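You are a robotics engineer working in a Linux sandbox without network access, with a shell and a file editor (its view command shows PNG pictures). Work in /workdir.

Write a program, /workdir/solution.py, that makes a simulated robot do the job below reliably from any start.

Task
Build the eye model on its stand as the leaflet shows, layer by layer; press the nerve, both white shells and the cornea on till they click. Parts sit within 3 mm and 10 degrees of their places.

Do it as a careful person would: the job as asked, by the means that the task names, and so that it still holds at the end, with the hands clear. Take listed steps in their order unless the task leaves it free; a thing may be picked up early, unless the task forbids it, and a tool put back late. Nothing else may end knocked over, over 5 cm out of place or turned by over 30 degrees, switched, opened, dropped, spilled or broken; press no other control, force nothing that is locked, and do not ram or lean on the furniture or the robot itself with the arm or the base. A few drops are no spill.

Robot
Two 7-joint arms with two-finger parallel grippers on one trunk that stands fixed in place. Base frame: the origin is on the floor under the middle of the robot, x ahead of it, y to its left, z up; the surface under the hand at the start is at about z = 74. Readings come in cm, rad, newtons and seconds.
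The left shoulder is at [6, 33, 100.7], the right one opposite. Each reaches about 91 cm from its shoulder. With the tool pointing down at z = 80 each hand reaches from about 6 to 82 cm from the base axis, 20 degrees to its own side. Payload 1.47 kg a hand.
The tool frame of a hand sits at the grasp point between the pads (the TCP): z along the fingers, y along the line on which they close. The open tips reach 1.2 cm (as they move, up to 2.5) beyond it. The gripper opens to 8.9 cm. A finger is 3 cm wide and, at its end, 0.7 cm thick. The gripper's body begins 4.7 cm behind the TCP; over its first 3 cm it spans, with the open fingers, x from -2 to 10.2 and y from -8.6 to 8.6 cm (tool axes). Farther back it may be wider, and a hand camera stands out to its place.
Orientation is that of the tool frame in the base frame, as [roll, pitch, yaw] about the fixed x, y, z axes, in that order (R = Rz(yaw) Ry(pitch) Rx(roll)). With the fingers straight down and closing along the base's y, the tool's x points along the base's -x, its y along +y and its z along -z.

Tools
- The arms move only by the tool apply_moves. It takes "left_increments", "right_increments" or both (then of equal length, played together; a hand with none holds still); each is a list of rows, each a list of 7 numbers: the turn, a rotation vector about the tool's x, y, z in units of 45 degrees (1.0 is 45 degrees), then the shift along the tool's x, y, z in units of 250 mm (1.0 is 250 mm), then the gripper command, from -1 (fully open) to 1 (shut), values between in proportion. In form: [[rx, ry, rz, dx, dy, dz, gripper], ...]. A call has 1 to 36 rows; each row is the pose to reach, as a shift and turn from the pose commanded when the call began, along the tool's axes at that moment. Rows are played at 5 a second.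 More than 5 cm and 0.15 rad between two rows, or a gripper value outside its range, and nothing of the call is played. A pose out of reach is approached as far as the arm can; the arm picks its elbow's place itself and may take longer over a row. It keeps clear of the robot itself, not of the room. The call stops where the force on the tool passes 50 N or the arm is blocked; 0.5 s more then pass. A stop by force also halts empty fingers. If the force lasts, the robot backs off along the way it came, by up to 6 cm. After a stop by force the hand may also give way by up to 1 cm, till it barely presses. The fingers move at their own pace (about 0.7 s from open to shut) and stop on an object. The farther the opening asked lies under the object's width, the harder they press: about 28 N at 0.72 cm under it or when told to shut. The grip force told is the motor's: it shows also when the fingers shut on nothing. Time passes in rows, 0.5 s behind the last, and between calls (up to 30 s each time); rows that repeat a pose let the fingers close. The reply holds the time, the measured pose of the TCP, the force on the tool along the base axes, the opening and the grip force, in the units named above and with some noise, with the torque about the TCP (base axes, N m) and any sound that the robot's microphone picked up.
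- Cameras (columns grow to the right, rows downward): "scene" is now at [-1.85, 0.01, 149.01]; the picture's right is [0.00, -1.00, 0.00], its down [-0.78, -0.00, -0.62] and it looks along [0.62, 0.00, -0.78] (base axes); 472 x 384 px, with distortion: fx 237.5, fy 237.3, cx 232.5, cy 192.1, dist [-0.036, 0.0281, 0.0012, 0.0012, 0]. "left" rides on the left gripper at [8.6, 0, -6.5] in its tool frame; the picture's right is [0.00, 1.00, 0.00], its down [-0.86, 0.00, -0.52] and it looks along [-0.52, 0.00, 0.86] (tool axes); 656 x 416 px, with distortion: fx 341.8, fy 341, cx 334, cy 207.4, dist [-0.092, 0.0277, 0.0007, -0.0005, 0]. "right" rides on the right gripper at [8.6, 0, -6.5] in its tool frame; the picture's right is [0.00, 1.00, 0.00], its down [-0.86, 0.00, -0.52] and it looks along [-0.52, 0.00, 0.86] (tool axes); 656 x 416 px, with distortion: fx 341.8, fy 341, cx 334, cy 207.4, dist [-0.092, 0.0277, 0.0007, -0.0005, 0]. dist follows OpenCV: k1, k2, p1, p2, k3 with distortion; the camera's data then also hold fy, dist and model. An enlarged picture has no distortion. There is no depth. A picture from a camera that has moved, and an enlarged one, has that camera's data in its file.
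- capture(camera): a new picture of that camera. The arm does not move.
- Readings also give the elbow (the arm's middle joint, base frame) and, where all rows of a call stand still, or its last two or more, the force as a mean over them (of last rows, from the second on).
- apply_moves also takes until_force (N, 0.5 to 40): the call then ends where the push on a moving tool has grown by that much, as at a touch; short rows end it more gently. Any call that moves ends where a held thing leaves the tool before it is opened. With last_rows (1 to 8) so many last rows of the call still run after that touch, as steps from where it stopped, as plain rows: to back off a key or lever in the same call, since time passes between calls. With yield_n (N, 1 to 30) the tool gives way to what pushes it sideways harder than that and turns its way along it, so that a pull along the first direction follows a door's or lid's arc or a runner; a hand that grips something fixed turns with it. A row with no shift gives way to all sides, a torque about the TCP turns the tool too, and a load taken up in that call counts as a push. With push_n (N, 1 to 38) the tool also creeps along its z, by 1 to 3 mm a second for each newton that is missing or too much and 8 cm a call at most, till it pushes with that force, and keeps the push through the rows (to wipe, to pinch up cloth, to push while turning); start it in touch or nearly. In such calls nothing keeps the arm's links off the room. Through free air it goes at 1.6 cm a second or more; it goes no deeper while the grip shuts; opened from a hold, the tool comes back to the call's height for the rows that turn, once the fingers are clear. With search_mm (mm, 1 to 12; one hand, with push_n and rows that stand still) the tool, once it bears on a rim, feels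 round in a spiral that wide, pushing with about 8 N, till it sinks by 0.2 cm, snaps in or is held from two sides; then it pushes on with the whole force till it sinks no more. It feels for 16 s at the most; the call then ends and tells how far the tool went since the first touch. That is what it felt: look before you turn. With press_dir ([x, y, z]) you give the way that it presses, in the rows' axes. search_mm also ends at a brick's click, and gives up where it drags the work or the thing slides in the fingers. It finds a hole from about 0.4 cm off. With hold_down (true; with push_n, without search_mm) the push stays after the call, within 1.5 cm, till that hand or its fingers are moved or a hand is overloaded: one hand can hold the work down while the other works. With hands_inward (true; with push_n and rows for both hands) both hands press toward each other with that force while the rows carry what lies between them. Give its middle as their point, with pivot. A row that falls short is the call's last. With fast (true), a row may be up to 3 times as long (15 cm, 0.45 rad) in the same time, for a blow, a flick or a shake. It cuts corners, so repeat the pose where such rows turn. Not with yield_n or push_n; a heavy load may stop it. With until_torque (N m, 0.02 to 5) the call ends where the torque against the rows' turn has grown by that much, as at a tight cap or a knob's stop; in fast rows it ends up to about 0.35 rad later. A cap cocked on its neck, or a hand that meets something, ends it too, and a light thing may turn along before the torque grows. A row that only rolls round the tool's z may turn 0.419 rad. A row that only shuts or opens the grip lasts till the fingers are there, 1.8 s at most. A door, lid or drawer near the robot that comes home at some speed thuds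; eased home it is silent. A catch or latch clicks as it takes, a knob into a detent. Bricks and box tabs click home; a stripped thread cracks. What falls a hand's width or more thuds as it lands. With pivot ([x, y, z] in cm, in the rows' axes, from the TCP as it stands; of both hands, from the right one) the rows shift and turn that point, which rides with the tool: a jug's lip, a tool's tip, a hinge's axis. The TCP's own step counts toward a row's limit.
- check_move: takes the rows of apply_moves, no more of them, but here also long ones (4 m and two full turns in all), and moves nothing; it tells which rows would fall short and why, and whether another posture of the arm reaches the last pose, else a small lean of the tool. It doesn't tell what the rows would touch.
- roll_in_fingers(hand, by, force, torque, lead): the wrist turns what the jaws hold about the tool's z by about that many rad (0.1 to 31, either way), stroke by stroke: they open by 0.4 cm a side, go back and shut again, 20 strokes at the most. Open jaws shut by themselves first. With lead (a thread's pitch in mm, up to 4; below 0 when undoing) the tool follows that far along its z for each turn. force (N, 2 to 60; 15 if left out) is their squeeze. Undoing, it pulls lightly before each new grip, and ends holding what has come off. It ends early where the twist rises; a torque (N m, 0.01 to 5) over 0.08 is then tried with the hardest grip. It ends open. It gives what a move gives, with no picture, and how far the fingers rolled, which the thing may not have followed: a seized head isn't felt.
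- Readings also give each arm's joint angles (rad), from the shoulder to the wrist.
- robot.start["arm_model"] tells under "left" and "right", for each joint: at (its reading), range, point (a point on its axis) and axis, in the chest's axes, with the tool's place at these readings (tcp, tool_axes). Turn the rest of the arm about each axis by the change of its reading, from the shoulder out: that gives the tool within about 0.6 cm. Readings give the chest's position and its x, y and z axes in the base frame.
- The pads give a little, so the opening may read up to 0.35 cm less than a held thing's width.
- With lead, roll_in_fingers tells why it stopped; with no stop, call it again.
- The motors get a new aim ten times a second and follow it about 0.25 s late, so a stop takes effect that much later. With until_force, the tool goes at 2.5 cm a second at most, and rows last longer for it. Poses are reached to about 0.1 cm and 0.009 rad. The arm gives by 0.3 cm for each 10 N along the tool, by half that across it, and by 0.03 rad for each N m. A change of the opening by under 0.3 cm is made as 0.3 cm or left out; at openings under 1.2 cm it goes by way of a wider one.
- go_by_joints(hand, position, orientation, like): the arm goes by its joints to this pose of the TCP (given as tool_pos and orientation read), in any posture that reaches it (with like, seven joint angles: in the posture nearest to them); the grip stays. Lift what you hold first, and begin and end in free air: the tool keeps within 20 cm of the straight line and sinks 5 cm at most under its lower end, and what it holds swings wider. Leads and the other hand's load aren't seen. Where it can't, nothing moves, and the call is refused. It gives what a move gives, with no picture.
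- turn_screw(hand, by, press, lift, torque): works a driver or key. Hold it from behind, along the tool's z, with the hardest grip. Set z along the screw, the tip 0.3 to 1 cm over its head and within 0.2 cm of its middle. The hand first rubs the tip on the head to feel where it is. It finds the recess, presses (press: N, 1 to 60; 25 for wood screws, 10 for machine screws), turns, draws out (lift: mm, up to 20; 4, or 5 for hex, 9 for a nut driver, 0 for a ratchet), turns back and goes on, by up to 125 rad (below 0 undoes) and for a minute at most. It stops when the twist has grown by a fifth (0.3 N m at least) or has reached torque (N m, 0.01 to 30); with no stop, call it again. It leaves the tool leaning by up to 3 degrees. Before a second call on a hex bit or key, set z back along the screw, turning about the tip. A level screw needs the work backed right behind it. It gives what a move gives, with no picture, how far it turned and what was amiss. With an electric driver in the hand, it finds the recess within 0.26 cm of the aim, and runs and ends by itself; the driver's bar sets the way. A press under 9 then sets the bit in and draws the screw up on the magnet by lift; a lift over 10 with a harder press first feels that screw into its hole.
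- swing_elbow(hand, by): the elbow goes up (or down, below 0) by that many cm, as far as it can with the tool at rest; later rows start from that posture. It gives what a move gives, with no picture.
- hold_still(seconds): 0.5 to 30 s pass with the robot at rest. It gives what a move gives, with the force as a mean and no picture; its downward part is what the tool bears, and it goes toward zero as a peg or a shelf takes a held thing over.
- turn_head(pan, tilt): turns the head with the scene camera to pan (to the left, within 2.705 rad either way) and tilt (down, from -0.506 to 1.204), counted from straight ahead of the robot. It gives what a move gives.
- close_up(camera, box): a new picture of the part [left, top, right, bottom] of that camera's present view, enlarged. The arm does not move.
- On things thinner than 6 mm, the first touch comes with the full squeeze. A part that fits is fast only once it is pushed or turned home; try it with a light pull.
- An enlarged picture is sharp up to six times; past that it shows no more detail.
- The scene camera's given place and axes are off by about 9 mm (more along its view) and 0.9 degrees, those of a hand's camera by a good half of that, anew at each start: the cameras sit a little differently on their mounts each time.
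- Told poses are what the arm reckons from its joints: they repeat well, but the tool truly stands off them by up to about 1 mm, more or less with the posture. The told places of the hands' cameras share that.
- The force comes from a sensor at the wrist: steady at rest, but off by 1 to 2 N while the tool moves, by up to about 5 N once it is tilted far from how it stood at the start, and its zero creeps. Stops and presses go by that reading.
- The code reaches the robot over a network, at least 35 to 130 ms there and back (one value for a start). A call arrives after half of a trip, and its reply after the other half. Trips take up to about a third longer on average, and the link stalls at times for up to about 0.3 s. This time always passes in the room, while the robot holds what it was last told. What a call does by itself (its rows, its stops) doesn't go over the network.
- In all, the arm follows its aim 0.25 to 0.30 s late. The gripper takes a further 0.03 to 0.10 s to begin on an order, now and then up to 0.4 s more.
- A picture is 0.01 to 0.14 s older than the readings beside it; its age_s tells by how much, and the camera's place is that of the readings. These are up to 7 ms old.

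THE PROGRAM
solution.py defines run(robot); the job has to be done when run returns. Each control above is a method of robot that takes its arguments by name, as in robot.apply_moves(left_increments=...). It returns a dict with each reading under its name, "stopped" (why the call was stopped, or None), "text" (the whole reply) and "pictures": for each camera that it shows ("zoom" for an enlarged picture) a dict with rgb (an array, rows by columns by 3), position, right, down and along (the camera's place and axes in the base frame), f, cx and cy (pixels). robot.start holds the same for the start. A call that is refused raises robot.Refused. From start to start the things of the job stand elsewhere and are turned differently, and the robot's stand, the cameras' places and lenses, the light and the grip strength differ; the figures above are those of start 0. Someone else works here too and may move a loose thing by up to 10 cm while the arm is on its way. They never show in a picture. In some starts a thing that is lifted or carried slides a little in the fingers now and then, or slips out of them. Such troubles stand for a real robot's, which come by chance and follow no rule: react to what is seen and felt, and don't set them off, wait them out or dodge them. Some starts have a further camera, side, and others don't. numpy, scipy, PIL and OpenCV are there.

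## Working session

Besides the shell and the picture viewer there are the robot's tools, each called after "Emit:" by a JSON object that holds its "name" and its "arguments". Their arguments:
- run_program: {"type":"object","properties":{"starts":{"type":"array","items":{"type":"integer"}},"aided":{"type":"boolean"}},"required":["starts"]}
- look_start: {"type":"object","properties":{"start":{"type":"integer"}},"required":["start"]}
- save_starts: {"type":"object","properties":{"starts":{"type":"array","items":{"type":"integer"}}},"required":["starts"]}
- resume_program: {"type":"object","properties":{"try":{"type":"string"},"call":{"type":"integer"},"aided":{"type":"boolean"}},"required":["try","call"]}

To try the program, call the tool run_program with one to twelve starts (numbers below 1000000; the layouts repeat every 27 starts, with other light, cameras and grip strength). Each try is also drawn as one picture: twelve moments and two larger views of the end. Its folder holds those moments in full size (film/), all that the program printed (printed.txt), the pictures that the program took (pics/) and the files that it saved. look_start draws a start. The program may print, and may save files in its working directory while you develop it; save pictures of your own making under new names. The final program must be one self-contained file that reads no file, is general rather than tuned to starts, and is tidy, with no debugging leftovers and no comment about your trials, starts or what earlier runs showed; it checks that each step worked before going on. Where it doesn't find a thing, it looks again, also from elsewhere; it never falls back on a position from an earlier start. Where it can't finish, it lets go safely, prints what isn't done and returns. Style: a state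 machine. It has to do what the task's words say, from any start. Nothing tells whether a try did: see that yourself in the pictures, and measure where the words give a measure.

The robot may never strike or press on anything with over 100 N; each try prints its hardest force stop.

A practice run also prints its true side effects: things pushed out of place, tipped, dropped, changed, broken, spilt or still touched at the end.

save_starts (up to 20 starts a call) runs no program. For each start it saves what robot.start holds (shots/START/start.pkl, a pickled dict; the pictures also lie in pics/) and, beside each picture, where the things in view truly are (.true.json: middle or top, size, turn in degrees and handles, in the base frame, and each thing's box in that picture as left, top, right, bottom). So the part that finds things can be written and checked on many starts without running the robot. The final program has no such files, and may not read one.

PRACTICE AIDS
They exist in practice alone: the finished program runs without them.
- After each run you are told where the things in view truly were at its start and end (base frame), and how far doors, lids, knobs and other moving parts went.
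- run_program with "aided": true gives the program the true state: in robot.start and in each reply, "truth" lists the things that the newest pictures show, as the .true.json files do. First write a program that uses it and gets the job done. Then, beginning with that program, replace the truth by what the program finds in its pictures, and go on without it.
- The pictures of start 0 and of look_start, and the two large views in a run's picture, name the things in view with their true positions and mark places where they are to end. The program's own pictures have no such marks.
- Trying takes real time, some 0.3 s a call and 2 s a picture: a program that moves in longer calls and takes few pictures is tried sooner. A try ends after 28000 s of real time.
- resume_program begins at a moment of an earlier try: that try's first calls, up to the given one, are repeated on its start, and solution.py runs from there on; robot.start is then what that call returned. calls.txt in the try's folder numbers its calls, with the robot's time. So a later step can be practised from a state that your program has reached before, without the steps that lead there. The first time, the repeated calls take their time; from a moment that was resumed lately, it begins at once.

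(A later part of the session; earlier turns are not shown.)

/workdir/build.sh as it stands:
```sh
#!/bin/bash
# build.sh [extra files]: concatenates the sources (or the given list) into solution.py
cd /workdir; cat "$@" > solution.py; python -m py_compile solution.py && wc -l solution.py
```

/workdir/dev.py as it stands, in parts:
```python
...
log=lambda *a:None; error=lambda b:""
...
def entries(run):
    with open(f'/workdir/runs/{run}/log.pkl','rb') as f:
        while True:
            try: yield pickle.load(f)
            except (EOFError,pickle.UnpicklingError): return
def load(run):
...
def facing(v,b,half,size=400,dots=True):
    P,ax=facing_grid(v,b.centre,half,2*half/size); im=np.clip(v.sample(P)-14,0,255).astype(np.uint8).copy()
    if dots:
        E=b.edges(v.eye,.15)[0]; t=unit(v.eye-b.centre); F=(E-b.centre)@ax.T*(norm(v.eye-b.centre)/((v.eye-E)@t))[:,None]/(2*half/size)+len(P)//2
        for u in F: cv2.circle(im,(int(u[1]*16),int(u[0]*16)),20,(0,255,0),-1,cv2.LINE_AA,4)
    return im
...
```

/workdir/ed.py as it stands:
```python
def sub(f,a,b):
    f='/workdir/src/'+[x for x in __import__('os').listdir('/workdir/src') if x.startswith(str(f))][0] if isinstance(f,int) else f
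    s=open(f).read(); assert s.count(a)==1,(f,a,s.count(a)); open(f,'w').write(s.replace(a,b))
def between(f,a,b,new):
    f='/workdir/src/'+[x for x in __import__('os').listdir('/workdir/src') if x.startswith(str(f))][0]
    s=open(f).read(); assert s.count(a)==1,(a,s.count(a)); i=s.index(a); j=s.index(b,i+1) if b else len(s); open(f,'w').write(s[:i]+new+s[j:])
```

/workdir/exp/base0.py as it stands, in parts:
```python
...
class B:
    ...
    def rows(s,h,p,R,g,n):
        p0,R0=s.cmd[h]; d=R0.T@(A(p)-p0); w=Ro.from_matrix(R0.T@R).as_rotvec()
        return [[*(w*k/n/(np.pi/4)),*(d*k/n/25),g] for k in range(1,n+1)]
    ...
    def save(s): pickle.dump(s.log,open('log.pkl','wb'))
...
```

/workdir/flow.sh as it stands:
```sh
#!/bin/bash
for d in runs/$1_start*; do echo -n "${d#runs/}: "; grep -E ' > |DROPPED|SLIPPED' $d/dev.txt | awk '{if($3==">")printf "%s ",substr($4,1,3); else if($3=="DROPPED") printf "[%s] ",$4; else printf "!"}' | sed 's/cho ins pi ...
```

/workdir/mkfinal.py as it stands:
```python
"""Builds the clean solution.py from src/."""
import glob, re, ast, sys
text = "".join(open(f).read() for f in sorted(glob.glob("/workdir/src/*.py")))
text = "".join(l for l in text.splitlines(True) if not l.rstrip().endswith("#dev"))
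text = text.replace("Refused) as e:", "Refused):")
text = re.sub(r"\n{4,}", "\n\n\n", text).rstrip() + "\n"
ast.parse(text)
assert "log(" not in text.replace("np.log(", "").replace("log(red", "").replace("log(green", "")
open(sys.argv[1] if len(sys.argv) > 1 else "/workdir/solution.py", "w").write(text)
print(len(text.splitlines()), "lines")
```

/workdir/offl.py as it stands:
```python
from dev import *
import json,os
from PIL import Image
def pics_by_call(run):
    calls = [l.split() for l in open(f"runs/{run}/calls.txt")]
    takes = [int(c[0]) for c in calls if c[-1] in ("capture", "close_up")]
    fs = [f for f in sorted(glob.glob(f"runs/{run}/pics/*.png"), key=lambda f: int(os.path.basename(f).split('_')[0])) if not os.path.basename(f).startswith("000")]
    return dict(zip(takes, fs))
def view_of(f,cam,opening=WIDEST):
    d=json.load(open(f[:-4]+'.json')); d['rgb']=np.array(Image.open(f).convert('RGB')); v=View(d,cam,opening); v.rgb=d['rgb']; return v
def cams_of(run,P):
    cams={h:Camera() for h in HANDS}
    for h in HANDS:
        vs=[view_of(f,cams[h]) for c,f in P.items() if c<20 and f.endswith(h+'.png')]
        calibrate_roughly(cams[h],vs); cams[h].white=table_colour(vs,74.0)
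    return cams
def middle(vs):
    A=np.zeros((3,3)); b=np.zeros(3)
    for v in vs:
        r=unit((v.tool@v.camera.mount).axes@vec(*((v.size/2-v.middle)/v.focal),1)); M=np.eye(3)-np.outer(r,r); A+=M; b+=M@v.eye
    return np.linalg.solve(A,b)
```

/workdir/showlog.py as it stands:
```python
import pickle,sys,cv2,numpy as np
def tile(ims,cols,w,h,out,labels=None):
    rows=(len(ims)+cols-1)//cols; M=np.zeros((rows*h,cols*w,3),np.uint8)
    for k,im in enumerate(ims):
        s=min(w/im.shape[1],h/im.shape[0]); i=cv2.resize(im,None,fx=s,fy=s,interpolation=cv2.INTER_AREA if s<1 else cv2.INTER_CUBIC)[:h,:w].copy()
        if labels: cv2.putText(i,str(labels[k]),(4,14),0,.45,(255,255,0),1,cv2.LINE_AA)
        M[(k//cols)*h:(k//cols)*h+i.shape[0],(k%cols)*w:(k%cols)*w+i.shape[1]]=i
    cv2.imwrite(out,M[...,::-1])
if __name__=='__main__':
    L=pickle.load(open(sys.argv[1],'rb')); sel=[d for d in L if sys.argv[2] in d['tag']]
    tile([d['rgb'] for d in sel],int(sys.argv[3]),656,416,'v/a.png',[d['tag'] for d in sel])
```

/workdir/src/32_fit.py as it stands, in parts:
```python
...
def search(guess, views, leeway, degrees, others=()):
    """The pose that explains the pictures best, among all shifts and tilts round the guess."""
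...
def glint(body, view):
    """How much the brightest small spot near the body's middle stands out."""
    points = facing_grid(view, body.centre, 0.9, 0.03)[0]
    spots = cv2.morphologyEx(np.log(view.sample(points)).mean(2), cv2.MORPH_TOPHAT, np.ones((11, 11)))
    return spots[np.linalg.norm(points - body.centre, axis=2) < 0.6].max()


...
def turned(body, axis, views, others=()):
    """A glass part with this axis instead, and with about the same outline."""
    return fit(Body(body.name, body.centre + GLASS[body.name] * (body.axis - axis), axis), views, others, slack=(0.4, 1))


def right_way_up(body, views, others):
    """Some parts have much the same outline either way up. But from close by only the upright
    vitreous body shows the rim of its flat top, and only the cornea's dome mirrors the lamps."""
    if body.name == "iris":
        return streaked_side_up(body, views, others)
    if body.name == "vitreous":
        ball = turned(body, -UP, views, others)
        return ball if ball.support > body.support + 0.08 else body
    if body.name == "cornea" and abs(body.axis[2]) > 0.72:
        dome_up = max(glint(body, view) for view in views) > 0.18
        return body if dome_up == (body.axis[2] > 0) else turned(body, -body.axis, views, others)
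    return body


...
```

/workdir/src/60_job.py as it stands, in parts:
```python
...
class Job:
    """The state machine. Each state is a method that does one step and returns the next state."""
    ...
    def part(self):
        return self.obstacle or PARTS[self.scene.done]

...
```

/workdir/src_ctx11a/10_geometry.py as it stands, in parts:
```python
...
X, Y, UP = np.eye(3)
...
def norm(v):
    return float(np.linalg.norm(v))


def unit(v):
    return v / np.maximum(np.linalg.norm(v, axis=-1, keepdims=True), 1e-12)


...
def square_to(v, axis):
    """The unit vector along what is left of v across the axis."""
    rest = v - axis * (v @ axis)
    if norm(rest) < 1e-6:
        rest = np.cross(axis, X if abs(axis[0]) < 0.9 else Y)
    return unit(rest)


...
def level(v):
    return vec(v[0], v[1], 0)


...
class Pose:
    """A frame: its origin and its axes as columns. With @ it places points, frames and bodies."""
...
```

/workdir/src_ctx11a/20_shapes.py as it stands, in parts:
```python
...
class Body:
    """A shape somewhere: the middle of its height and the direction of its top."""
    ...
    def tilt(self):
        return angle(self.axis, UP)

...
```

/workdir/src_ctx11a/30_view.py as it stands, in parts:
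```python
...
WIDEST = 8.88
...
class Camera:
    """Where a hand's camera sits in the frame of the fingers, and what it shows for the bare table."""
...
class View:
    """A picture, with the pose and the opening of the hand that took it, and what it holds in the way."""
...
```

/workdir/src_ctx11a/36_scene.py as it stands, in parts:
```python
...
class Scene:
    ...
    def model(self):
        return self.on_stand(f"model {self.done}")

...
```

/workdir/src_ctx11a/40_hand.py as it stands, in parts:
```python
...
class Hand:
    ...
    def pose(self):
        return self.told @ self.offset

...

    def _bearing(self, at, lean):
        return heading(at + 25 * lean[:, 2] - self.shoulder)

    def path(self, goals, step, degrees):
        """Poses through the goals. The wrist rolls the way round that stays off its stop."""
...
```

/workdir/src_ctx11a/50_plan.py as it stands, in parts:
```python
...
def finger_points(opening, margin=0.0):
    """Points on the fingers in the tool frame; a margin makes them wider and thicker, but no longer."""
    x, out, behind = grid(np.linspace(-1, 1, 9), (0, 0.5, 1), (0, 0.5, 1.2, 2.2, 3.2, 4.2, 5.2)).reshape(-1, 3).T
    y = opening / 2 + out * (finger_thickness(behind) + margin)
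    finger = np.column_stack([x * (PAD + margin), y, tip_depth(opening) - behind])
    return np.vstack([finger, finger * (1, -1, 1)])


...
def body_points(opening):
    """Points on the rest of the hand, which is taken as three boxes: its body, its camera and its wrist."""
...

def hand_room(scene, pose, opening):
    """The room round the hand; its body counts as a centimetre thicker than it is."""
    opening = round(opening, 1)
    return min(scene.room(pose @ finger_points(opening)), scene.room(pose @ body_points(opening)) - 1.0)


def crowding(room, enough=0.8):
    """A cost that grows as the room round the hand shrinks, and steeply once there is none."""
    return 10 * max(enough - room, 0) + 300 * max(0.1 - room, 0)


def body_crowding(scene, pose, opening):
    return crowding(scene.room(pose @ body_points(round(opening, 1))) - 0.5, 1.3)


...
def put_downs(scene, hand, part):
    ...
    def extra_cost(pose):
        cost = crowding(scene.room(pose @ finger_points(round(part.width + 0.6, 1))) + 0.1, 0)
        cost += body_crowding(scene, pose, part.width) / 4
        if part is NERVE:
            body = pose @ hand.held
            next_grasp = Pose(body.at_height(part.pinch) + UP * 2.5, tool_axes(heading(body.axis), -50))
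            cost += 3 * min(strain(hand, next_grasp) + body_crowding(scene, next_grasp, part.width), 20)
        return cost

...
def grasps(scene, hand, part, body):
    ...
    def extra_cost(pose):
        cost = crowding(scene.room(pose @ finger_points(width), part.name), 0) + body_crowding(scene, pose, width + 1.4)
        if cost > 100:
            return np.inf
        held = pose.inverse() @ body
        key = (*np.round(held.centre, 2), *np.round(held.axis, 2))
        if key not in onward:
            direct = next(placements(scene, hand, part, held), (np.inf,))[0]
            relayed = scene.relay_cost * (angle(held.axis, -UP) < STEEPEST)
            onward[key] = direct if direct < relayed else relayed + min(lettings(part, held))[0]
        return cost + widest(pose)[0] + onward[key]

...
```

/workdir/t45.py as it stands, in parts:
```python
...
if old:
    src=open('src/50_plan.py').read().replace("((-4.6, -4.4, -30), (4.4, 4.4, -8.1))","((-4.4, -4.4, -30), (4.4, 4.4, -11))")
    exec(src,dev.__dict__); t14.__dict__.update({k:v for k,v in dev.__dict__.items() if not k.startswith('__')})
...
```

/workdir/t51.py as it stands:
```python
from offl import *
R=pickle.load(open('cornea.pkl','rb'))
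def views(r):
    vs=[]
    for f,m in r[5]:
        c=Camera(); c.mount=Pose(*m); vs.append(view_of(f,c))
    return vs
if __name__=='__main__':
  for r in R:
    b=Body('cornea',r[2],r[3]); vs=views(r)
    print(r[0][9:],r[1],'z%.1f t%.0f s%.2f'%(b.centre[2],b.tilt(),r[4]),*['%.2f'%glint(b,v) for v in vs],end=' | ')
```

```bash
cd /workdir && ./flow.sh 045; ./flow.sh 046; for r in 045 046; do echo == $r; grep -E 'inspect cornea|verify cornea|put down|STUCK|SLIP|pressed|seated| shut |found cornea' runs/${r}_start2018/dev.txt | cut -c1-130; done
```

```text
045_start2018: sur rev cho ins pic car ali low pre ver pic car rel cho ins sur rev R reg sur car rel cho ins pic car ali low pre ver pic car rel . cho 
046_start2018: sur rev cho ins ver pre ver pre ver pic car rel P cho 
== 045
560 #16 found cornea 0.29 at [76.4 -8.9 74.6] t118 err [0.27 -0.01 -0.37] tilt 143
584 #23 inspect cornea [-0.60 -0.08 0.79] 0.89 0.84 at [75.8 -8.9 75.2] t38 err [-0.32 0.01 0.22] tilt 143
601 #31 shut [-0.02 -0.06 0.03] 2.88 26.90 [0.10 0.00 0.20]
618 #49 seated [-0.06 -0.03 0.22] 0.22 False
645 #70 pressed [-0.13 -0.06 0.02] False
650 #79 verify cornea [0.06 -0.04 0.12] 0.79 0.81 0.81 at [52.8 -2.7 85.9] t1 err [-0.03 -0.08 0.25] tilt 178
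663 #86 shut [-0.01 -0.00 0.01] 2.88 26.20 [0.00 0.00 -0.20]
682 #101 put down 41.97 [42.76 4.14 77.79] [0.62 -0.69 0.37] drop 2.28 [0.02 -0.10 0.03] [0.68 -0.68 -0.26] [1.53 1.03 -0.36 1.52 
705 #113 inspect cornea [-0.40 -0.75 -0.52] 0.21 0.00 at [42.5 2.3 84.6] t122 err [4.37 -5.62 9.85] tilt 180
739 #143 found cornea 0.86 at [38.2 8.0 74.5] t4 err [0.06 0.10 -0.17] tilt 180
755 #149 inspect cornea [-0.01 -0.01 -1.00] 0.83 0.58 at [38.1 7.9 74.6] t179 err [0.04 -0.05 -0.06] tilt 180
766 #156 shut [0.03 0.00 -0.07] 2.84 27.60 [-0.10 0.50 -0.50]
773 #161 STUCK Stuck() stopped in row 21 (left hand): the arm was blocked (forearm on something outside); the commanded pose is no
817 #198 put down 88.54 [45.32 31.19 75.22] [-0.17 0.05 -0.98] drop 0.50 [0.07 -0.06 0.12] [0.00 0.00 -1.00] [0.10 0.15 -0.05 2.54
842 #209 inspect cornea [0.00 -0.00 1.00] 0.69 0.69 at [45.6 31.9 75.1] t0 err [-0.07 -0.01 0.38] tilt 180
859 #217 shut [0.01 -0.03 -0.02] 2.88 26.80 [0.00 -0.30 0.00]
876 #234 seated [0.01 -0.02 0.07] 0.07 False
907 #257 pressed [-0.13 -0.01 0.18] False
911 #266 verify cornea [0.03 -0.04 0.12] 1.07 0.80 0.80 at [52.7 -2.7 85.9] t1 err [0.03 -0.09 0.23] tilt 180
925 #273 shut [-0.01 -0.00 0.06] 2.88 27.30 [-0.30 0.10 0.10]
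943 #287 put down 27.88 [34.40 8.00 76.64] [-0.94 0.02 0.35] drop 1.12 [-0.10 0.01 -0.01] [-0.87 0.00 -0.50] [0.38 1.22 0.50 1.04 
956 #295 inspect cornea [0.01 -0.00 1.00] 0.88 0.88 at [36.8 8.1 74.7] t1 err [-0.06 -0.01 0.03] tilt 0
964 #302 shut [-0.05 0.02 0.07] 2.88 27.30 [-0.50 -0.60 2.50]
982 #320 seated [-0.01 -0.03 0.02] 0.02 True
989 #330 verify cornea [0.04 -0.04 -0.02] 0.16 0.73 0.73 at [52.7 -2.7 85.8] t0 err [0.02 -0.10 0.00] tilt 0
== 046
705 #16 found cornea 0.52 at [52.8 -2.6 85.9] t28 err [-0.01 -0.36 0.14] tilt 158
726 #22 inspect cornea [0.00 -0.39 0.92] 0.65 0.63 at [52.8 -2.6 86.0] t23 err [-0.01 -0.39 0.16] tilt 158
732 #30 verify cornea [0.11 0.04 0.07] 23.08 0.65 0.62 at [52.8 -2.6 85.9] t23 err [0.00 -0.41 0.10] tilt 158
762 #51 pressed [-0.18 -0.07 -0.00] False
767 #60 verify cornea [0.06 0.19 0.28] 28.86 0.63 0.60 at [52.8 -2.5 86.1] t29 err [-0.14 -0.26 0.39] tilt 154
796 #81 pressed [-0.11 -0.02 0.05] False
801 #90 verify cornea [0.07 0.19 0.21] 28.81 0.63 0.60 at [52.8 -2.5 86.0] t29 err [-0.13 -0.27 0.30] tilt 153
812 #97 shut [-0.03 -0.00 0.00] 2.88 26.40 [0.70 -0.20 -0.20]
832 #112 put down 36.22 [42.71 4.19 76.63] [0.65 -0.68 0.33] drop 1.12 [-0.03 -0.06 0.06] [0.68 -0.68 -0.26] [1.42 1.00 -0.21 1.52
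848 #121 inspect cornea [0.01 -0.00 1.00] 0.90 0.90 at [41.4 5.5 74.7] t0 err [-0.06 -0.04 0.05] tilt 0
857 #128 shut [-0.04 0.01 -0.02] 2.84 27.10 [0.10 0.20 -0.30]
874 #146 seated [0.04 -0.03 0.12] 0.12 False
889 #158 pressed [-0.02 0.00 0.01] True
894 #167 verify cornea [0.03 -0.04 -0.00] 0.66 0.76 0.76 at [52.7 -2.7 85.8] t1 err [0.03 -0.09 0.03] tilt 0
```

```bash
cd /workdir; grep -E '#1(4[0-9]|5[0-9]|6[0-9]) ' runs/045_start2018/dev.txt | cut -c1-260; cat > t54.py <<'EOF'
from offl import *
out=[]; ims=[]
for run,cases in (('045_start2018',[(23,143),(79,178),(149,180),(209,180),(266,180),(295,0),(330,0)]),('046_start2018',[(22,158),(30,158),(60,154),(90,153),(121,0),(167,0)])):
    E={e['n']:e for e in entries(run) if 'n' in e and e['call']=='close_up'}
    for n,t in cases:
        ns=(n-5,n-1) if n-1 in E else (max(k for k in E if k<n),n)
        vs=[]
        for k in ns:
            e=E[k]; h=e['kw']['camera']; c=Camera(); c.mount=Pose(*e['state'][h][0]); v=View(e['reply']['pictures']['zoom'],c,e['read'][h+'_opening']); v.rgb=e['reply']['pictures']['zoom']['rgb']; vs.append(v)
        tr=[x for x in E[ns[1]]['reply']['truth'] if x['name']=='cornea'][0]
        b=search(Body('cornea',tr['centre']),vs,1.0,50)
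        print(run[:3],n,t,b.centre,'%.0f'%b.tilt(),*['%.2f'%glint(b,v) for v in vs])
        out.append((run,n,t,b.centre,b.axis,[(E[k]['reply']['pictures']['zoom'],E[k]['state'][E[k]['kw']['camera']][0]) for k in ns]))
        if t>90: ims+=[facing(v,b,1.8,300,False) for v in vs]
pickle.dump(out,open('cornea2.pkl','wb')); save(ims,cols=6,size=200)
EOF
python t54.py
```

```text
739 #143 model [52.71 -2.68 79.76] 0.71
739 #143 found cornea 0.86 at [38.2 8.0 74.5] t4 err [0.06 0.10 -0.17] tilt 180
739 #143 boards [56.70 16.29 74.82 -0.02] [58.41 -22.74 74.82 -7.32]
739 #143 > review left
739 #143 > choose left
739 #143 chosen cornea 1.01
739 #143 > inspect left
755 #149 inspect cornea [-0.01 -0.01 -1.00] 0.83 0.58 at [38.1 7.9 74.6] t179 err [0.04 -0.05 -0.06] tilt 180
755 #149 > pick left
761 #152 grasp 68.09 [1.10 0.00 2.10] [0.50 -0.00 0.87] [0.35 0.35 -0.87] 100.37 4.30 [0.58 0.16 0.29 2.41 -0.82 0.81 -0.84]
761 #153 still [0.05 0.03 -0.05] 0.80
766 #156 shut [0.03 0.00 -0.07] 2.84 27.60 [-0.10 0.50 -0.50]
767 #157 > carry left
767 #158 held [1.09 0.02 2.03] [0.50 -0.00 0.87] along 0.00 0.00 0.67 2.84
767 #158 > relay left
773 #161 STUCK Stuck() stopped in row 21 (left hand): the arm was blocked (forearm on something outside); the commanded pose is now the measured one
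773 #161 > regroup left
781 #165 > survey left
045 23 143 [75.78 -8.89 75.22] 37 0.15 0.15
045 79 178 [52.77 -2.67 85.95] 1 0.04 0.08
045 149 180 [38.13  7.85 75.04] 0 0.04 0.06
045 209 180 [45.63 31.9  75.04] 2 0.09 0.11
045 266 180 [52.72 -2.69 85.94] 1 0.03 0.07
045 295 0 [36.83  8.09 74.74] 1 0.53 0.64
045 330 0 [52.72 -2.7  85.8 ] 0 0.41 0.51
046 22 158 [52.79 -2.58 85.97] 23 0.03 0.22
046 30 158 [52.72 -2.4  86.18] 23 0.06 0.22
046 60 154 [52.8  -2.64 85.91] 25 0.04 0.18
046 90 153 [52.8  -2.64 85.85] 26 0.04 0.16
046 121 0 [41.44  5.46 74.74] 0 0.60 0.69
046 167 0 [52.72 -2.69 85.84] 1 0.41 0.48
```

View /tmp/a.png

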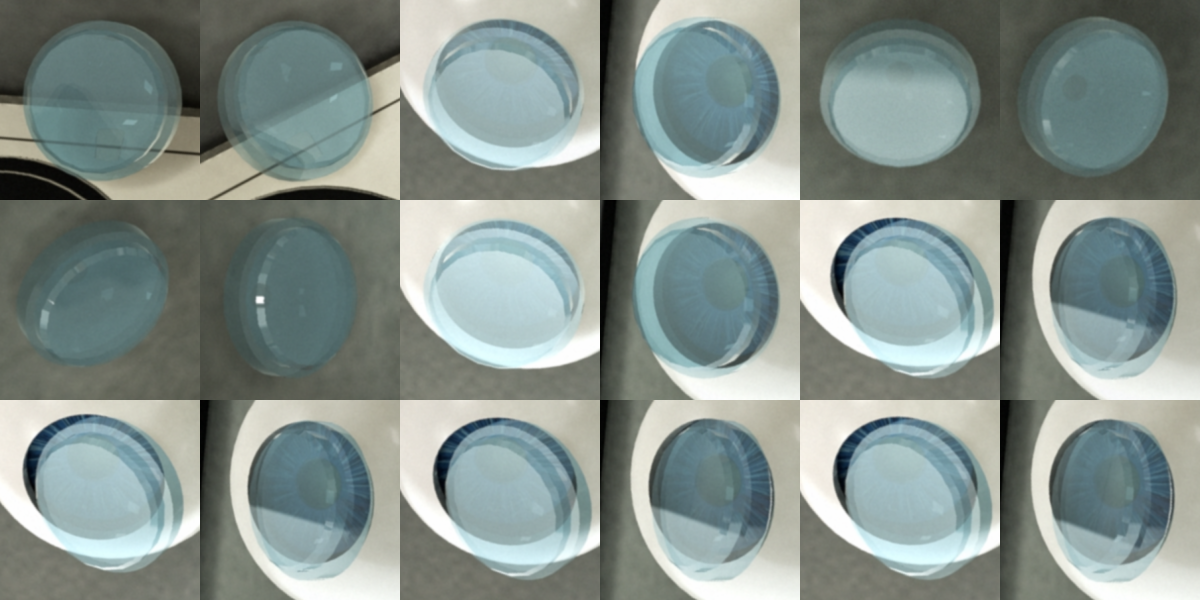

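```bash
cd /workdir && python - <<'EOF'
from ed import *
sub(32,'''        dome_up = max(glint(body, view) for view in views) > 0.18
        return body if dome_up == (body.axis[2] > 0) else turned(body, -body.axis, views, others)
''','''        dome_down, dome_up = sorted((body, turned(body, -body.axis, views, others)), key=lambda one: one.axis[2])
        return dome_up if np.mean([glint(dome_up, view) for view in views]) > 0.19 else dome_down
''')
EOF
cat > t55.py <<'EOF'
from t51 import *
bad=0; rows=[]
for r in R: rows.append((r[0][9:],r[1],180 if r[0].endswith('2018') and 500<r[1]<790 else 0,Body('cornea',r[2],r[3]),views(r)))
for run,n,t,c,a,ps in pickle.load(open('cornea2.pkl','rb')):
    vs=[]
    for p,m in ps: cam=Camera(); cam.mount=Pose(*m); vs.append(View(p,cam,WIDEST))
    rows.append((run[:3],n,t,Body('cornea',c,a),vs))
for name,n,t,b,vs in rows:
    for start in (b,turned(b,-b.axis,vs)):
        got=right_way_up(start,vs,[])
        if (got.tilt()>90)!=(t>90): bad+=1; print(name,n,t,got.tilt(),[glint(b,v) for v in vs])
print(len(rows),'cases',bad,'wrong')
EOF
python t55.py; python - <<'EOF'
from dev import *
for e in entries('045_start2018'):
    if e.get('n') in (157,160,161,162):
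        r=e['read']; R_=Rotation.from_euler('xyz',r['left_orientation']).as_matrix()
        print(e['n'],e['call'],'tcp',r['left_tool_pos'],'z',R_[:,2],'x',R_[:,0],'wrist',np.array(r['left_tool_pos'])-24.68*R_[:,2],'elbow',r['left_elbow'],r['left_joint angles'],r['left_ft_force'],len(e['kw'].get('left_increments',[])))
EOF
grep -h "STUCK" runs/*/dev.txt | cut -d' ' -f3- | cut -c1-110 | sed 's/row [0-9]*/row/' | sort | uniq -c | sort -rn | head; grep -l "forearm" runs/*/dev.txt; cat kin.py | head -40
```

```text
72 cases 0 wrong
157 apply_moves tcp [38.09, 7.93, 79.54] z [ 0.34  0.35 -0.87] x [-0.62 -0.61 -0.49] wrist [ 29.6   -0.62 101.08] elbow [13.81, 26.1, 128.59] [0.579, 0.185, 0.288, 2.409, -0.834, 0.798, -0.826] [0.3, -0.1, -0.4] 2
160 check_move tcp [38.09, 7.93, 79.54] z [ 0.34  0.35 -0.87] x [-0.62 -0.61 -0.49] wrist [ 29.6   -0.62 101.08] elbow [13.81, 26.1, 128.59] [0.579, 0.185, 0.288, 2.409, -0.834, 0.798, -0.826] [0.3, -0.1, -0.4] 5
161 apply_moves tcp [28.02, -13.15, 84.35] z [-0.98 -0.   -0.18] x [-0.18  0.01  0.98] wrist [ 52.3  -13.07  88.75] elbow [32.0, 19.41, 105.8] [0.363, 1.262, 0.716, 1.1, 0.36, 1.862, -2.213] [0.0, 0.8, -1.0] 21
162 apply_moves tcp [27.97, -13.03, 87.24] z [-0.98 -0.   -0.18] x [-0.18  0.01  0.98] wrist [ 52.25 -12.96  91.65] elbow [31.9, 20.11, 107.5] [0.34, 1.206, 0.735, 1.138, 0.382, 1.873, -2.182] [-0.2, 1.2, -1.0] 2
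     18 STUCK Refused('row steps farther than a row can; nothing moved') None
     17 STUCK Stuck() None
      8 STUCK Stuck()
      1 STUCK Stuck() stopped in row (left hand): the arm was blocked (forearm on something outside); the commanded
runs/045_start2018/dev.txt
from dev import *
from scipy.optimize import least_squares
st=pickle.load(open('shots/0/start.pkl','rb')); M=st['arm_model']['left']; CH=vec(0,0,100.69)
def fk(q):
    P=Pose(); el=None
    for k in range(7):
        p=vec(*M['point'][k]); R=rotation(vec(*M['axis'][k])*(q[k]-M['at'][k])); P=P@Pose(p-R@p,R)
        if k==3: el=P@p+CH
    return (P@Pose(M['tcp'],np.array(M['tool_axes']).T)).shifted(CH),el
def track(q,poses,w=np.ones(7)):
    q=np.array(q,float); out=[]
    for g in poses:
        for _ in range(6):
            P,_=fk(q); e=np.r_[(g.at-P.at)/100,rotvec(g.axes@P.axes.T)]
            J=np.zeros((6,7))
            for k in range(7):
                d=q.copy(); d[k]+=1e-4; Q,_=fk(d); J[:,k]=np.r_[(Q.at-P.at)/100,rotvec(Q.axes@P.axes.T)]/1e-4
            q+=J.T@np.linalg.solve(J@J.T+1e-5*np.eye(6),e)
        out.append(q.copy())
    return np.array(out)
class R: start=st
def sim(q,*goals):
    h=Hand(R,'left'); h.pose=fk(q)[0]; h.joints=q; return track(q,h.path(list(goals),3,6))
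if __name__=='__main__':
    # compare with the real controller
    prev=None
    for run in ('007_start27','007_start29','005_start27'):
      prev=None
      for e in entries(run):
        if e['call'] in('apply_moves','go_by_joints'):
            q=vec(*e['read']['left_joint angles'])
            if prev is not None and e['call']=='apply_moves' and norm(q-prev)>.5:
                P0=fk(prev)[0]; poses=[P0@Pose(vec(*r[3:6])*25,rotation(vec(*r[:3])*np.pi/4)) for r in e['kw']['left_increments']]
                print(e['n'],q,track(prev,poses)[-1],e['read']['left_elbow'])
            prev=q
```

```bash
cd /workdir && python - <<'EOF'
from ed import *
sub(40,'''    def _bearing(self, at, lean):''','''    def forearm(self, pose):
        """Points along the middle of the forearm's thick end."""
        arm = pose.at - 24.68 * pose.axes[:, 2] - self.shoulder
        wrist = self.shoulder + arm - 7.6 * square_to(arm, pose.axes[:, 2])
        return wrist + np.outer((0, 7, 14), 0.3 * UP - unit(level(arm)))

    def _bearing(self, at, lean):''')
sub(50,'''def hand_room(scene, pose, opening):
    """The room round the hand; its body counts as a centimetre thicker than it is."""
    opening = round(opening, 1)
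    return min(scene.room(pose @ finger_points(opening)), scene.room(pose @ body_points(opening)) - 1.0)
''','''def body_room(scene, hand, pose, opening):
    """The room round the hand's body, and between the model and the forearm, which comes low when the hand lies flat."""
    room = scene.room(pose @ body_points(round(opening, 1)))
    if scene.foot is None:
        return room
    eyeball = scene.foot + UP * (scene.model().shape.height - 3)
    return min(room, np.linalg.norm(hand.forearm(pose) - eyeball, axis=1).min() - 11.5)


def hand_room(scene, hand, pose, opening):
    """The room round the hand; its body counts as a centimetre thicker than it is."""
    return min(scene.room(pose @ finger_points(round(opening, 1))), body_room(scene, hand, pose, opening) - 1.0)
''')
sub(50,'''def body_crowding(scene, pose, opening):
    return crowding(scene.room(pose @ body_points(round(opening, 1))) - 0.5, 1.3)''','''def body_crowding(scene, hand, pose, opening):
    return crowding(body_room(scene, hand, pose, opening) - 0.5, 1.3)''')
p='src/50_plan.py'; s=open(p).read()
s=s.replace('body_crowding(scene, pose,','body_crowding(scene, hand, pose,').replace('body_crowding(scene, next_grasp,','body_crowding(scene, hand, next_grasp,').replace('hand_room(scene, pose,','hand_room(scene, hand, pose,')
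s=s.replace('''        cost = crowding(scene.room(pose @ finger_points(width), part.name), 0) + body_crowding(scene, hand, pose, width + 1.4)
''','''        cost = crowding(scene.room(pose @ finger_points(width), part.name), 0)
        cost += body_crowding(scene, hand, pose, width + 1.4)
''')
open(p,'w').write(s)
EOF
grep -n "body_crowding\|hand_room\|body_room" src/*.py | cut -c1-150
cat > t56.py <<'EOF'
# forearm room over all logged moves that ended without a stop
from dev import *
import os
for run in sorted(os.path.basename(os.path.dirname(f)) for f in glob.glob('runs/*/log.pkl')):
    if run[:3]<'033': continue
    E=entries(run); st=next(E)['reply']
    class R: start=st
    if 'arm_model' not in st: continue
    job=Job(R); S=job.scene; low=[]
    for e in E:
        s=e['state']
        if e['call']!='apply_moves' or s['foot'] is None: continue
        S.foot,S.done=s['foot'],s['done']; job.link.readings=e['read']
        for h in job.hands:
            d=np.linalg.norm(h.forearm(h.told)-(S.foot+UP*(S.model().shape.height-3)),axis=1)
            low.append((round(d.min(),1),int(d.argmin()),e['n']))
    print(run,sorted(low)[:2],end=' | ')
EOF
python t56.py; ./build.sh src/*.py exp/logger.py exp/devrun.py exp/fresh.py
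```

```text
src/50_plan.py:27:def body_room(scene, hand, pose, opening):
src/50_plan.py:36:def hand_room(scene, hand, pose, opening):
src/50_plan.py:38:    return min(scene.room(pose @ finger_points(round(opening, 1))), body_room(scene, hand, pose, opening) - 1.0)
src/50_plan.py:46:def body_crowding(scene, hand, pose, opening):
src/50_plan.py:47:    return crowding(body_room(scene, hand, pose, opening) - 0.5, 1.3)
src/50_plan.py:94:        return crowding(hand_room(scene, hand, pose, WIDEST), 2.0) + 30 * max(hidden - 0.1, 0)
src/50_plan.py:109:        return 8 * height + 150 * max(height - part.drop - 0.1, 0) + body_crowding(scene, hand, pose, part.width)
src/50_plan.py:185:        cost += body_crowding(scene, hand, pose, part.width) / 4
src/50_plan.py:189:            cost += 3 * min(strain(hand, next_grasp) + body_crowding(scene, hand, next_grasp, part.width), 20)
src/50_plan.py:235:        cost += body_crowding(scene, hand, pose, width + 1.4)
src/50_plan.py:274:    return cheapest_first(options, lambda pose: body_crowding(scene, hand, pose, part.press_opening))
src/50_plan.py:282:        free = hand_room(scene, hand, pose, opening)
033_start1013 [(np.float64(22.6), 0, 115), (np.float64(22.6), 0, 116)] | 033_start1017 [(np.float64(35.6), 0, 74), (np.float64(35.6), 0, 75)] | 033_start1020 [(np.float64(28.8), 0, 125), (np.float64(28.8), 0, 126)] | 033_start1021 [(np.float64(29.8), 0, 50), (np.float64(29.9), 0, 51)] | 034_start1013 [(np.float64(23.7), 0, 195), (np.float64(23.8), 0, 145)] | 034_start1020 [(np.float64(28.9), 0, 50), (np.float64(29.1), 0, 51)] | 034_start1022 [(np.float64(28.3), 0, 50), (np.float64(28.4), 0, 51)] | 034_start1023 [(np.float64(19.4), 0, 177), (np.float64(19.5), 0, 178)] | 035_start1013 [(np.float64(27.0), 0, 50), (np.float64(27.1), 0, 51)] | 035_start1022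 [(np.float64(28.3), 0, 50), (np.float64(28.4), 0, 51)] | 035_start1023 [(np.float64(26.7), 0, 57), (np.float64(26.7), 0, 58)] | 036_start1013 [(np.float64(23.8), 0, 174), (np.float64(23.8), 0, 175)] | 036_start1022 [(np.float64(28.3), 0, 50), (np.float64(28.3), 0, 51)] | 036_start1023 [(np.float64(27.2), 0, 49), (np.float64(27.2), 0, 50)] | 037_start1018 [(np.float64(26.7), 0, 50), (np.float64(26.7), 0, 51)] | 037_start1020 [(np.float64(19.4), 0, 389), (np.float64(19.4), 0, 390)] | 037_start1023 [(np.float64(27.1), 0, 49), (np.float64(27.2), 0, 50)] | 038_start1018 [(np.float64(23.8), 0, 66), (np.float64(23.9), 0, 67)] | 039_start1023 [(np.float64(20.1), 0, 198), (np.float64(20.1), 0, 199)] | 043_start2018 [(np.float64(43.2), 0, 5), (np.float64(45.1), 0, 13)] | 044_start2018 [(np.float64(38.4), 0, 18), (np.float64(43.2), 0, 5)] | 045_start2018 [(np.float64(9.9), 0, 161), (np.float64(12.2), 0, 162)] | 046_start2018 [(np.float64(25.1), 0, 127), (np.float64(25.1), 0, 128)] | 2034 solution.py
```

Emit:
{"name": "resume_program", "arguments": {"try": "042_start2018", "call": 489, "aided": true}}

```text
start 2018: the program ran to its end; ended at 837 s after 184 calls; force stops 0; side effects: none; picture: runs/047_start2018/film.png
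truly, at the start (base frame, cm): model stand middle [52.7, -2.6, 75.2], turned 114.0 degrees; choroid cup middle [61.7, 11.8, 76.2], turned -90.0 degrees; retina cup middle [64.5, -19.0, 76.2], turned -97.0 degrees; vitreous body middle [58.5, -18.2, 76.2], turned -97.0 degrees; model lens middle [52.9, -17.5, 76.0], turned -97.0 degrees; ciliary ring middle [49.7, 24.7, 75.3], turned -46.0 degrees; iris disc middle [55.7, 11.8, 75.8], turned -90.0 degrees; optic nerve middle [42.3, 20.8, 74.8], turned -62.0 degrees; back sclera shell middle [65.9, 19.4, 76.5], turned -162.0 degrees; front sclera shell middle [62.4, -27.5, 76.1], turned -97.0 degrees; cornea middle [55.3, -23.1, 75.5], turned -80.0 degrees; left model board middle [56.7, 16.3, 74.9], turned -90.0 degrees; right model board middle [58.4, -22.7, 74.8], turned -97.0 degrees; orange t-shirt middle [55.2, 43.7, 76.8], its own corners (two of the hem, then the upper outer ends) [[48.9, 45.5, 74.2], [51.7, 36.8, 74.2], [54.8, 34.1, 74.1], [50.8, 51.9, 74.1]], the middle of its top edge [65.1, 41.6, 74.2], 20% lying open
truly, at the end (base frame, cm): model stand middle [52.7, -2.6, 75.2], turned 114.0 degrees; model lens middle [52.7, -2.6, 84.0], turned -77.0 degrees; ciliary ring middle [52.7, -2.6, 84.2], turned -111.0 degrees; iris disc middle [52.7, -2.6, 84.7], turned -98.0 degrees; back sclera shell middle [52.7, -2.6, 81.1], turned 178.0 degrees; front sclera shell middle [52.7, -2.6, 84.1], turned -63.0 degrees; cornea middle [52.7, -2.6, 85.8], turned -6.0 degrees; orange t-shirt middle [55.2, 43.7, 76.8], its own corners (two of the hem, then the upper outer ends) [[48.9, 45.5, 74.2], [51.7, 36.8, 74.2], [54.8, 34.1, 74.1], [50.8, 51.9, 74.1]], the middle of its top edge [65.1, 41.6, 74.2],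 20% lying open; right model board middle [58.4, -22.7, 74.8], turned -97.0 degrees; left model board middle [56.7, 16.3, 74.9], turned -90.0 degrees
The eye model is built.
```

Emit:
{"name": "resume_program", "arguments": {"try": "042_start2018", "call": 583, "aided": true}}

```text
start 2018: the program ran to its end; ended at 831 s after 110 calls; force stops 0; side effects: none; picture: runs/048_start2018/film.png
truly, at the start (base frame, cm): model stand middle [52.7, -2.6, 75.2], turned 114.0 degrees; choroid cup middle [61.7, 11.8, 76.2], turned -90.0 degrees; retina cup middle [64.5, -19.0, 76.2], turned -97.0 degrees; vitreous body middle [58.5, -18.2, 76.2], turned -97.0 degrees; model lens middle [52.9, -17.5, 76.0], turned -97.0 degrees; ciliary ring middle [49.7, 24.7, 75.3], turned -46.0 degrees; iris disc middle [55.7, 11.8, 75.8], turned -90.0 degrees; optic nerve middle [42.3, 20.8, 74.8], turned -62.0 degrees; back sclera shell middle [65.9, 19.4, 76.5], turned -162.0 degrees; front sclera shell middle [62.4, -27.5, 76.1], turned -97.0 degrees; cornea middle [55.3, -23.1, 75.5], turned -80.0 degrees; left model board middle [56.7, 16.3, 74.9], turned -90.0 degrees; right model board middle [58.4, -22.7, 74.8], turned -97.0 degrees; orange t-shirt middle [55.2, 43.7, 76.8], its own corners (two of the hem, then the upper outer ends) [[48.9, 45.5, 74.2], [51.7, 36.8, 74.2], [54.8, 34.1, 74.1], [50.8, 51.9, 74.1]], the middle of its top edge [65.1, 41.6, 74.2], 20% lying open
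truly, at the end (base frame, cm): model stand middle [52.7, -2.6, 75.2], turned 114.0 degrees; model lens middle [52.7, -2.7, 84.0], turned -78.0 degrees; ciliary ring middle [52.7, -2.7, 84.2], turned -112.0 degrees; iris disc middle [52.6, -2.7, 84.7], turned -98.0 degrees; back sclera shell middle [52.7, -2.6, 81.1], turned 178.0 degrees; front sclera shell middle [52.7, -2.6, 84.1], turned -63.0 degrees; cornea middle [52.7, -2.6, 85.8], turned 114.0 degrees; orange t-shirt middle [55.2, 43.7, 76.8], its own corners (two of the hem, then the upper outer ends) [[48.9, 45.5, 74.2], [51.7, 36.8, 74.2], [54.8, 34.1, 74.1], [50.8, 51.9, 74.1]], the middle of its top edge [65.1, 41.6, 74.2], 20% lying open; right model board middle [58.4, -22.7, 74.8], turned -97.0 degrees; left model board middle [56.7, 16.3, 74.9], turned -90.0 degrees
The eye model is built.
```

```bash
cd /workdir && ./flow.sh 047; ./flow.sh 048; for r in 047 048; do echo == $r; grep -E 'inspect cornea|verify cornea|put down|STUCK|SLIP|pressed|seated| shut ' runs/${r}_start2018/dev.txt | cut -c1-120; done
```

```text
047_start2018: sur rev cho ins pic ins pic ins pic ins pic ins pic car rel R P cho 
048_start2018: sur rev cho ins ver pic car rel P cho 
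== 047
585 #23 inspect cornea [0.61 0.08 -0.79] 0.87 0.67 at [76.0 -8.9 74.9] t142 err [-0.10 0.03 -0.06] tilt 143
602 #31 shut [0.04 -0.13 0.85] 1.88 0.00 [-0.10 0.00 -0.20]
617 #40 inspect cornea [0.47 0.11 -0.88] 0.86 0.64 at [76.0 -8.8 74.9] t151 err [-0.15 0.01 0.00] tilt 149
636 #48 shut [-0.05 -0.27 0.88] 1.88 0.00 [-0.10 0.10 -0.10]
651 #57 inspect cornea [0.23 0.04 -0.97] 0.78 0.56 at [76.1 -8.8 74.6] t166 err [-0.11 -0.08 -0.06] tilt 163
659 #64 shut [-0.20 0.06 1.08] 1.96 0.10 [0.10 0.00 -0.10]
683 #74 inspect cornea [0.23 0.05 -0.97] 0.79 0.57 at [76.1 -8.8 74.6] t167 err [-0.13 -0.06 -0.08] tilt 163
692 #81 shut [-0.08 0.08 0.97] 1.96 0.20 [-0.10 0.20 0.00]
716 #91 inspect cornea [0.23 0.04 -0.97] 0.79 0.57 at [76.1 -8.8 74.6] t166 err [-0.12 -0.07 -0.08] tilt 163
724 #98 shut [-0.02 0.04 0.32] 2.52 17.20 [0.20 0.40 1.40]
739 #105 put down 86.58 [43.93 -10.99 74.71] [0.01 -0.00 -1.00] drop 0.01 [-0.08 0.01 0.01] [0.00 0.00 -1.00] [0.60 0.25
751 #113 inspect cornea [-0.01 0.03 -1.00] 0.87 0.62 at [43.9 -11.1 74.6] t178 err [-0.07 -0.03 -0.07] tilt 180
763 #120 shut [0.01 0.07 -0.29] 2.84 26.50 [0.00 0.00 0.20]
771 #126 put down 44.61 [42.80 -19.86 78.62] [-0.01 0.95 0.32] drop 3.10 [0.05 0.14 0.10] [0.00 0.98 -0.17] [-0.14 0.65 
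784 #134 inspect cornea [0.00 -0.01 1.00] 0.90 0.90 at [42.9 -21.0 74.7] t1 err [-0.05 -0.08 -0.02] tilt 0
794 #141 shut [-0.00 0.03 -0.32] 2.88 26.50 [0.20 -0.20 0.10]
812 #160 seated [-0.04 -0.06 -0.21] -0.21 False
826 #171 pressed [0.01 0.05 -0.00] True
831 #180 verify cornea [0.04 -0.05 0.02] 0.30 0.73 0.73 at [52.7 -2.7 85.8] t0 err [0.01 -0.08 0.03] tilt 0
== 048
724 #22 inspect cornea [0.01 0.38 -0.93] 0.65 0.48 at [52.8 -2.4 85.5] t158 err [0.00 -0.24 -0.27] tilt 158
731 #30 verify cornea [0.10 0.05 0.13] 22.38 0.66 0.63 at [52.8 -2.6 85.9] t22 err [-0.01 -0.39 0.13] tilt 158
743 #37 shut [-0.01 -0.06 -0.04] 2.88 26.90 [-0.10 0.00 0.30]
763 #52 put down 42.36 [42.71 3.98 77.73] [0.63 -0.70 0.33] drop 2.21 [-0.04 -0.02 0.06] [0.70 -0.70 -0.17] [1.45 1.04 -
780 #61 inspect cornea [0.03 -0.01 1.00] 0.91 0.69 at [40.8 6.0 74.7] t2 err [-0.06 -0.07 0.03] tilt 0
789 #68 shut [0.00 0.07 0.03] 2.88 27.40 [0.00 -0.20 0.00]
806 #86 seated [0.04 -0.01 0.13] 0.13 False
820 #97 pressed [-0.00 0.01 -0.03] True
826 #106 verify cornea [0.04 -0.04 -0.02] 0.27 0.74 0.74 at [52.7 -2.7 85.8] t0 err [0.05 -0.10 -0.01] tilt 0
```

```bash
cd /workdir && python mkfinal.py && python unused.py solution.py; cp solution.py final_v4.py; cp -r src src_ctx11b; diff final_v3.py final_v4.py | grep '^>' | cut -c1-140; awk 'length>130' solution.py | wc -l
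```

```text
1949 lines
undefined set()
>     if body.name == "cornea" and abs(body.axis[2]) > 0.72:
>         dome_down, dome_up = sorted((body, turned(body, -body.axis, views, others)), key=lambda one: one.axis[2])
>         return dome_up if np.mean([glint(dome_up, view) for view in views]) > 0.19 else dome_down
>     def forearm(self, pose):
>         """Points along the middle of the forearm's thick end."""
>         arm = pose.at - 24.68 * pose.axes[:, 2] - self.shoulder
>         wrist = self.shoulder + arm - 7.6 * square_to(arm, pose.axes[:, 2])
>         return wrist + np.outer((0, 7, 14), 0.3 * UP - unit(level(arm)))
> 
> def body_room(scene, hand, pose, opening):
>     """The room round the hand's body, and between the model and the forearm, which comes low when the hand lies flat."""
>     room = scene.room(pose @ body_points(round(opening, 1)))
>     if scene.foot is None:
>         return room
>     eyeball = scene.foot + UP * (scene.model().shape.height - 3)
>     return min(room, np.linalg.norm(hand.forearm(pose) - eyeball, axis=1).min() - 11.5)
> 
> 
> def hand_room(scene, hand, pose, opening):
>     return min(scene.room(pose @ finger_points(round(opening, 1))), body_room(scene, hand, pose, opening) - 1.0)
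> def body_crowding(scene, hand, pose, opening):
>     return crowding(body_room(scene, hand, pose, opening) - 0.5, 1.3)
>         return crowding(hand_room(scene, hand, pose, WIDEST), 2.0) + 30 * max(hidden - 0.1, 0)
>         return 8 * height + 150 * max(height - part.drop - 0.1, 0) + body_crowding(scene, hand, pose, part.width)
>         cost += body_crowding(scene, hand, pose, part.width) / 4
>             cost += 3 * min(strain(hand, next_grasp) + body_crowding(scene, hand, next_grasp, part.width), 20)
>         cost = crowding(scene.room(pose @ finger_points(width), part.name), 0)
>         cost += body_crowding(scene, hand, pose, width + 1.4)
>     return cheapest_first(options, lambda pose: body_crowding(scene, hand, pose, part.press_opening))
>         free = hand_room(scene, hand, pose, opening)
>         if part.name in ("iris", "cornea"):
>             body = scene.loose[part.name] = right_way_up(body, self.views, others)
0
```

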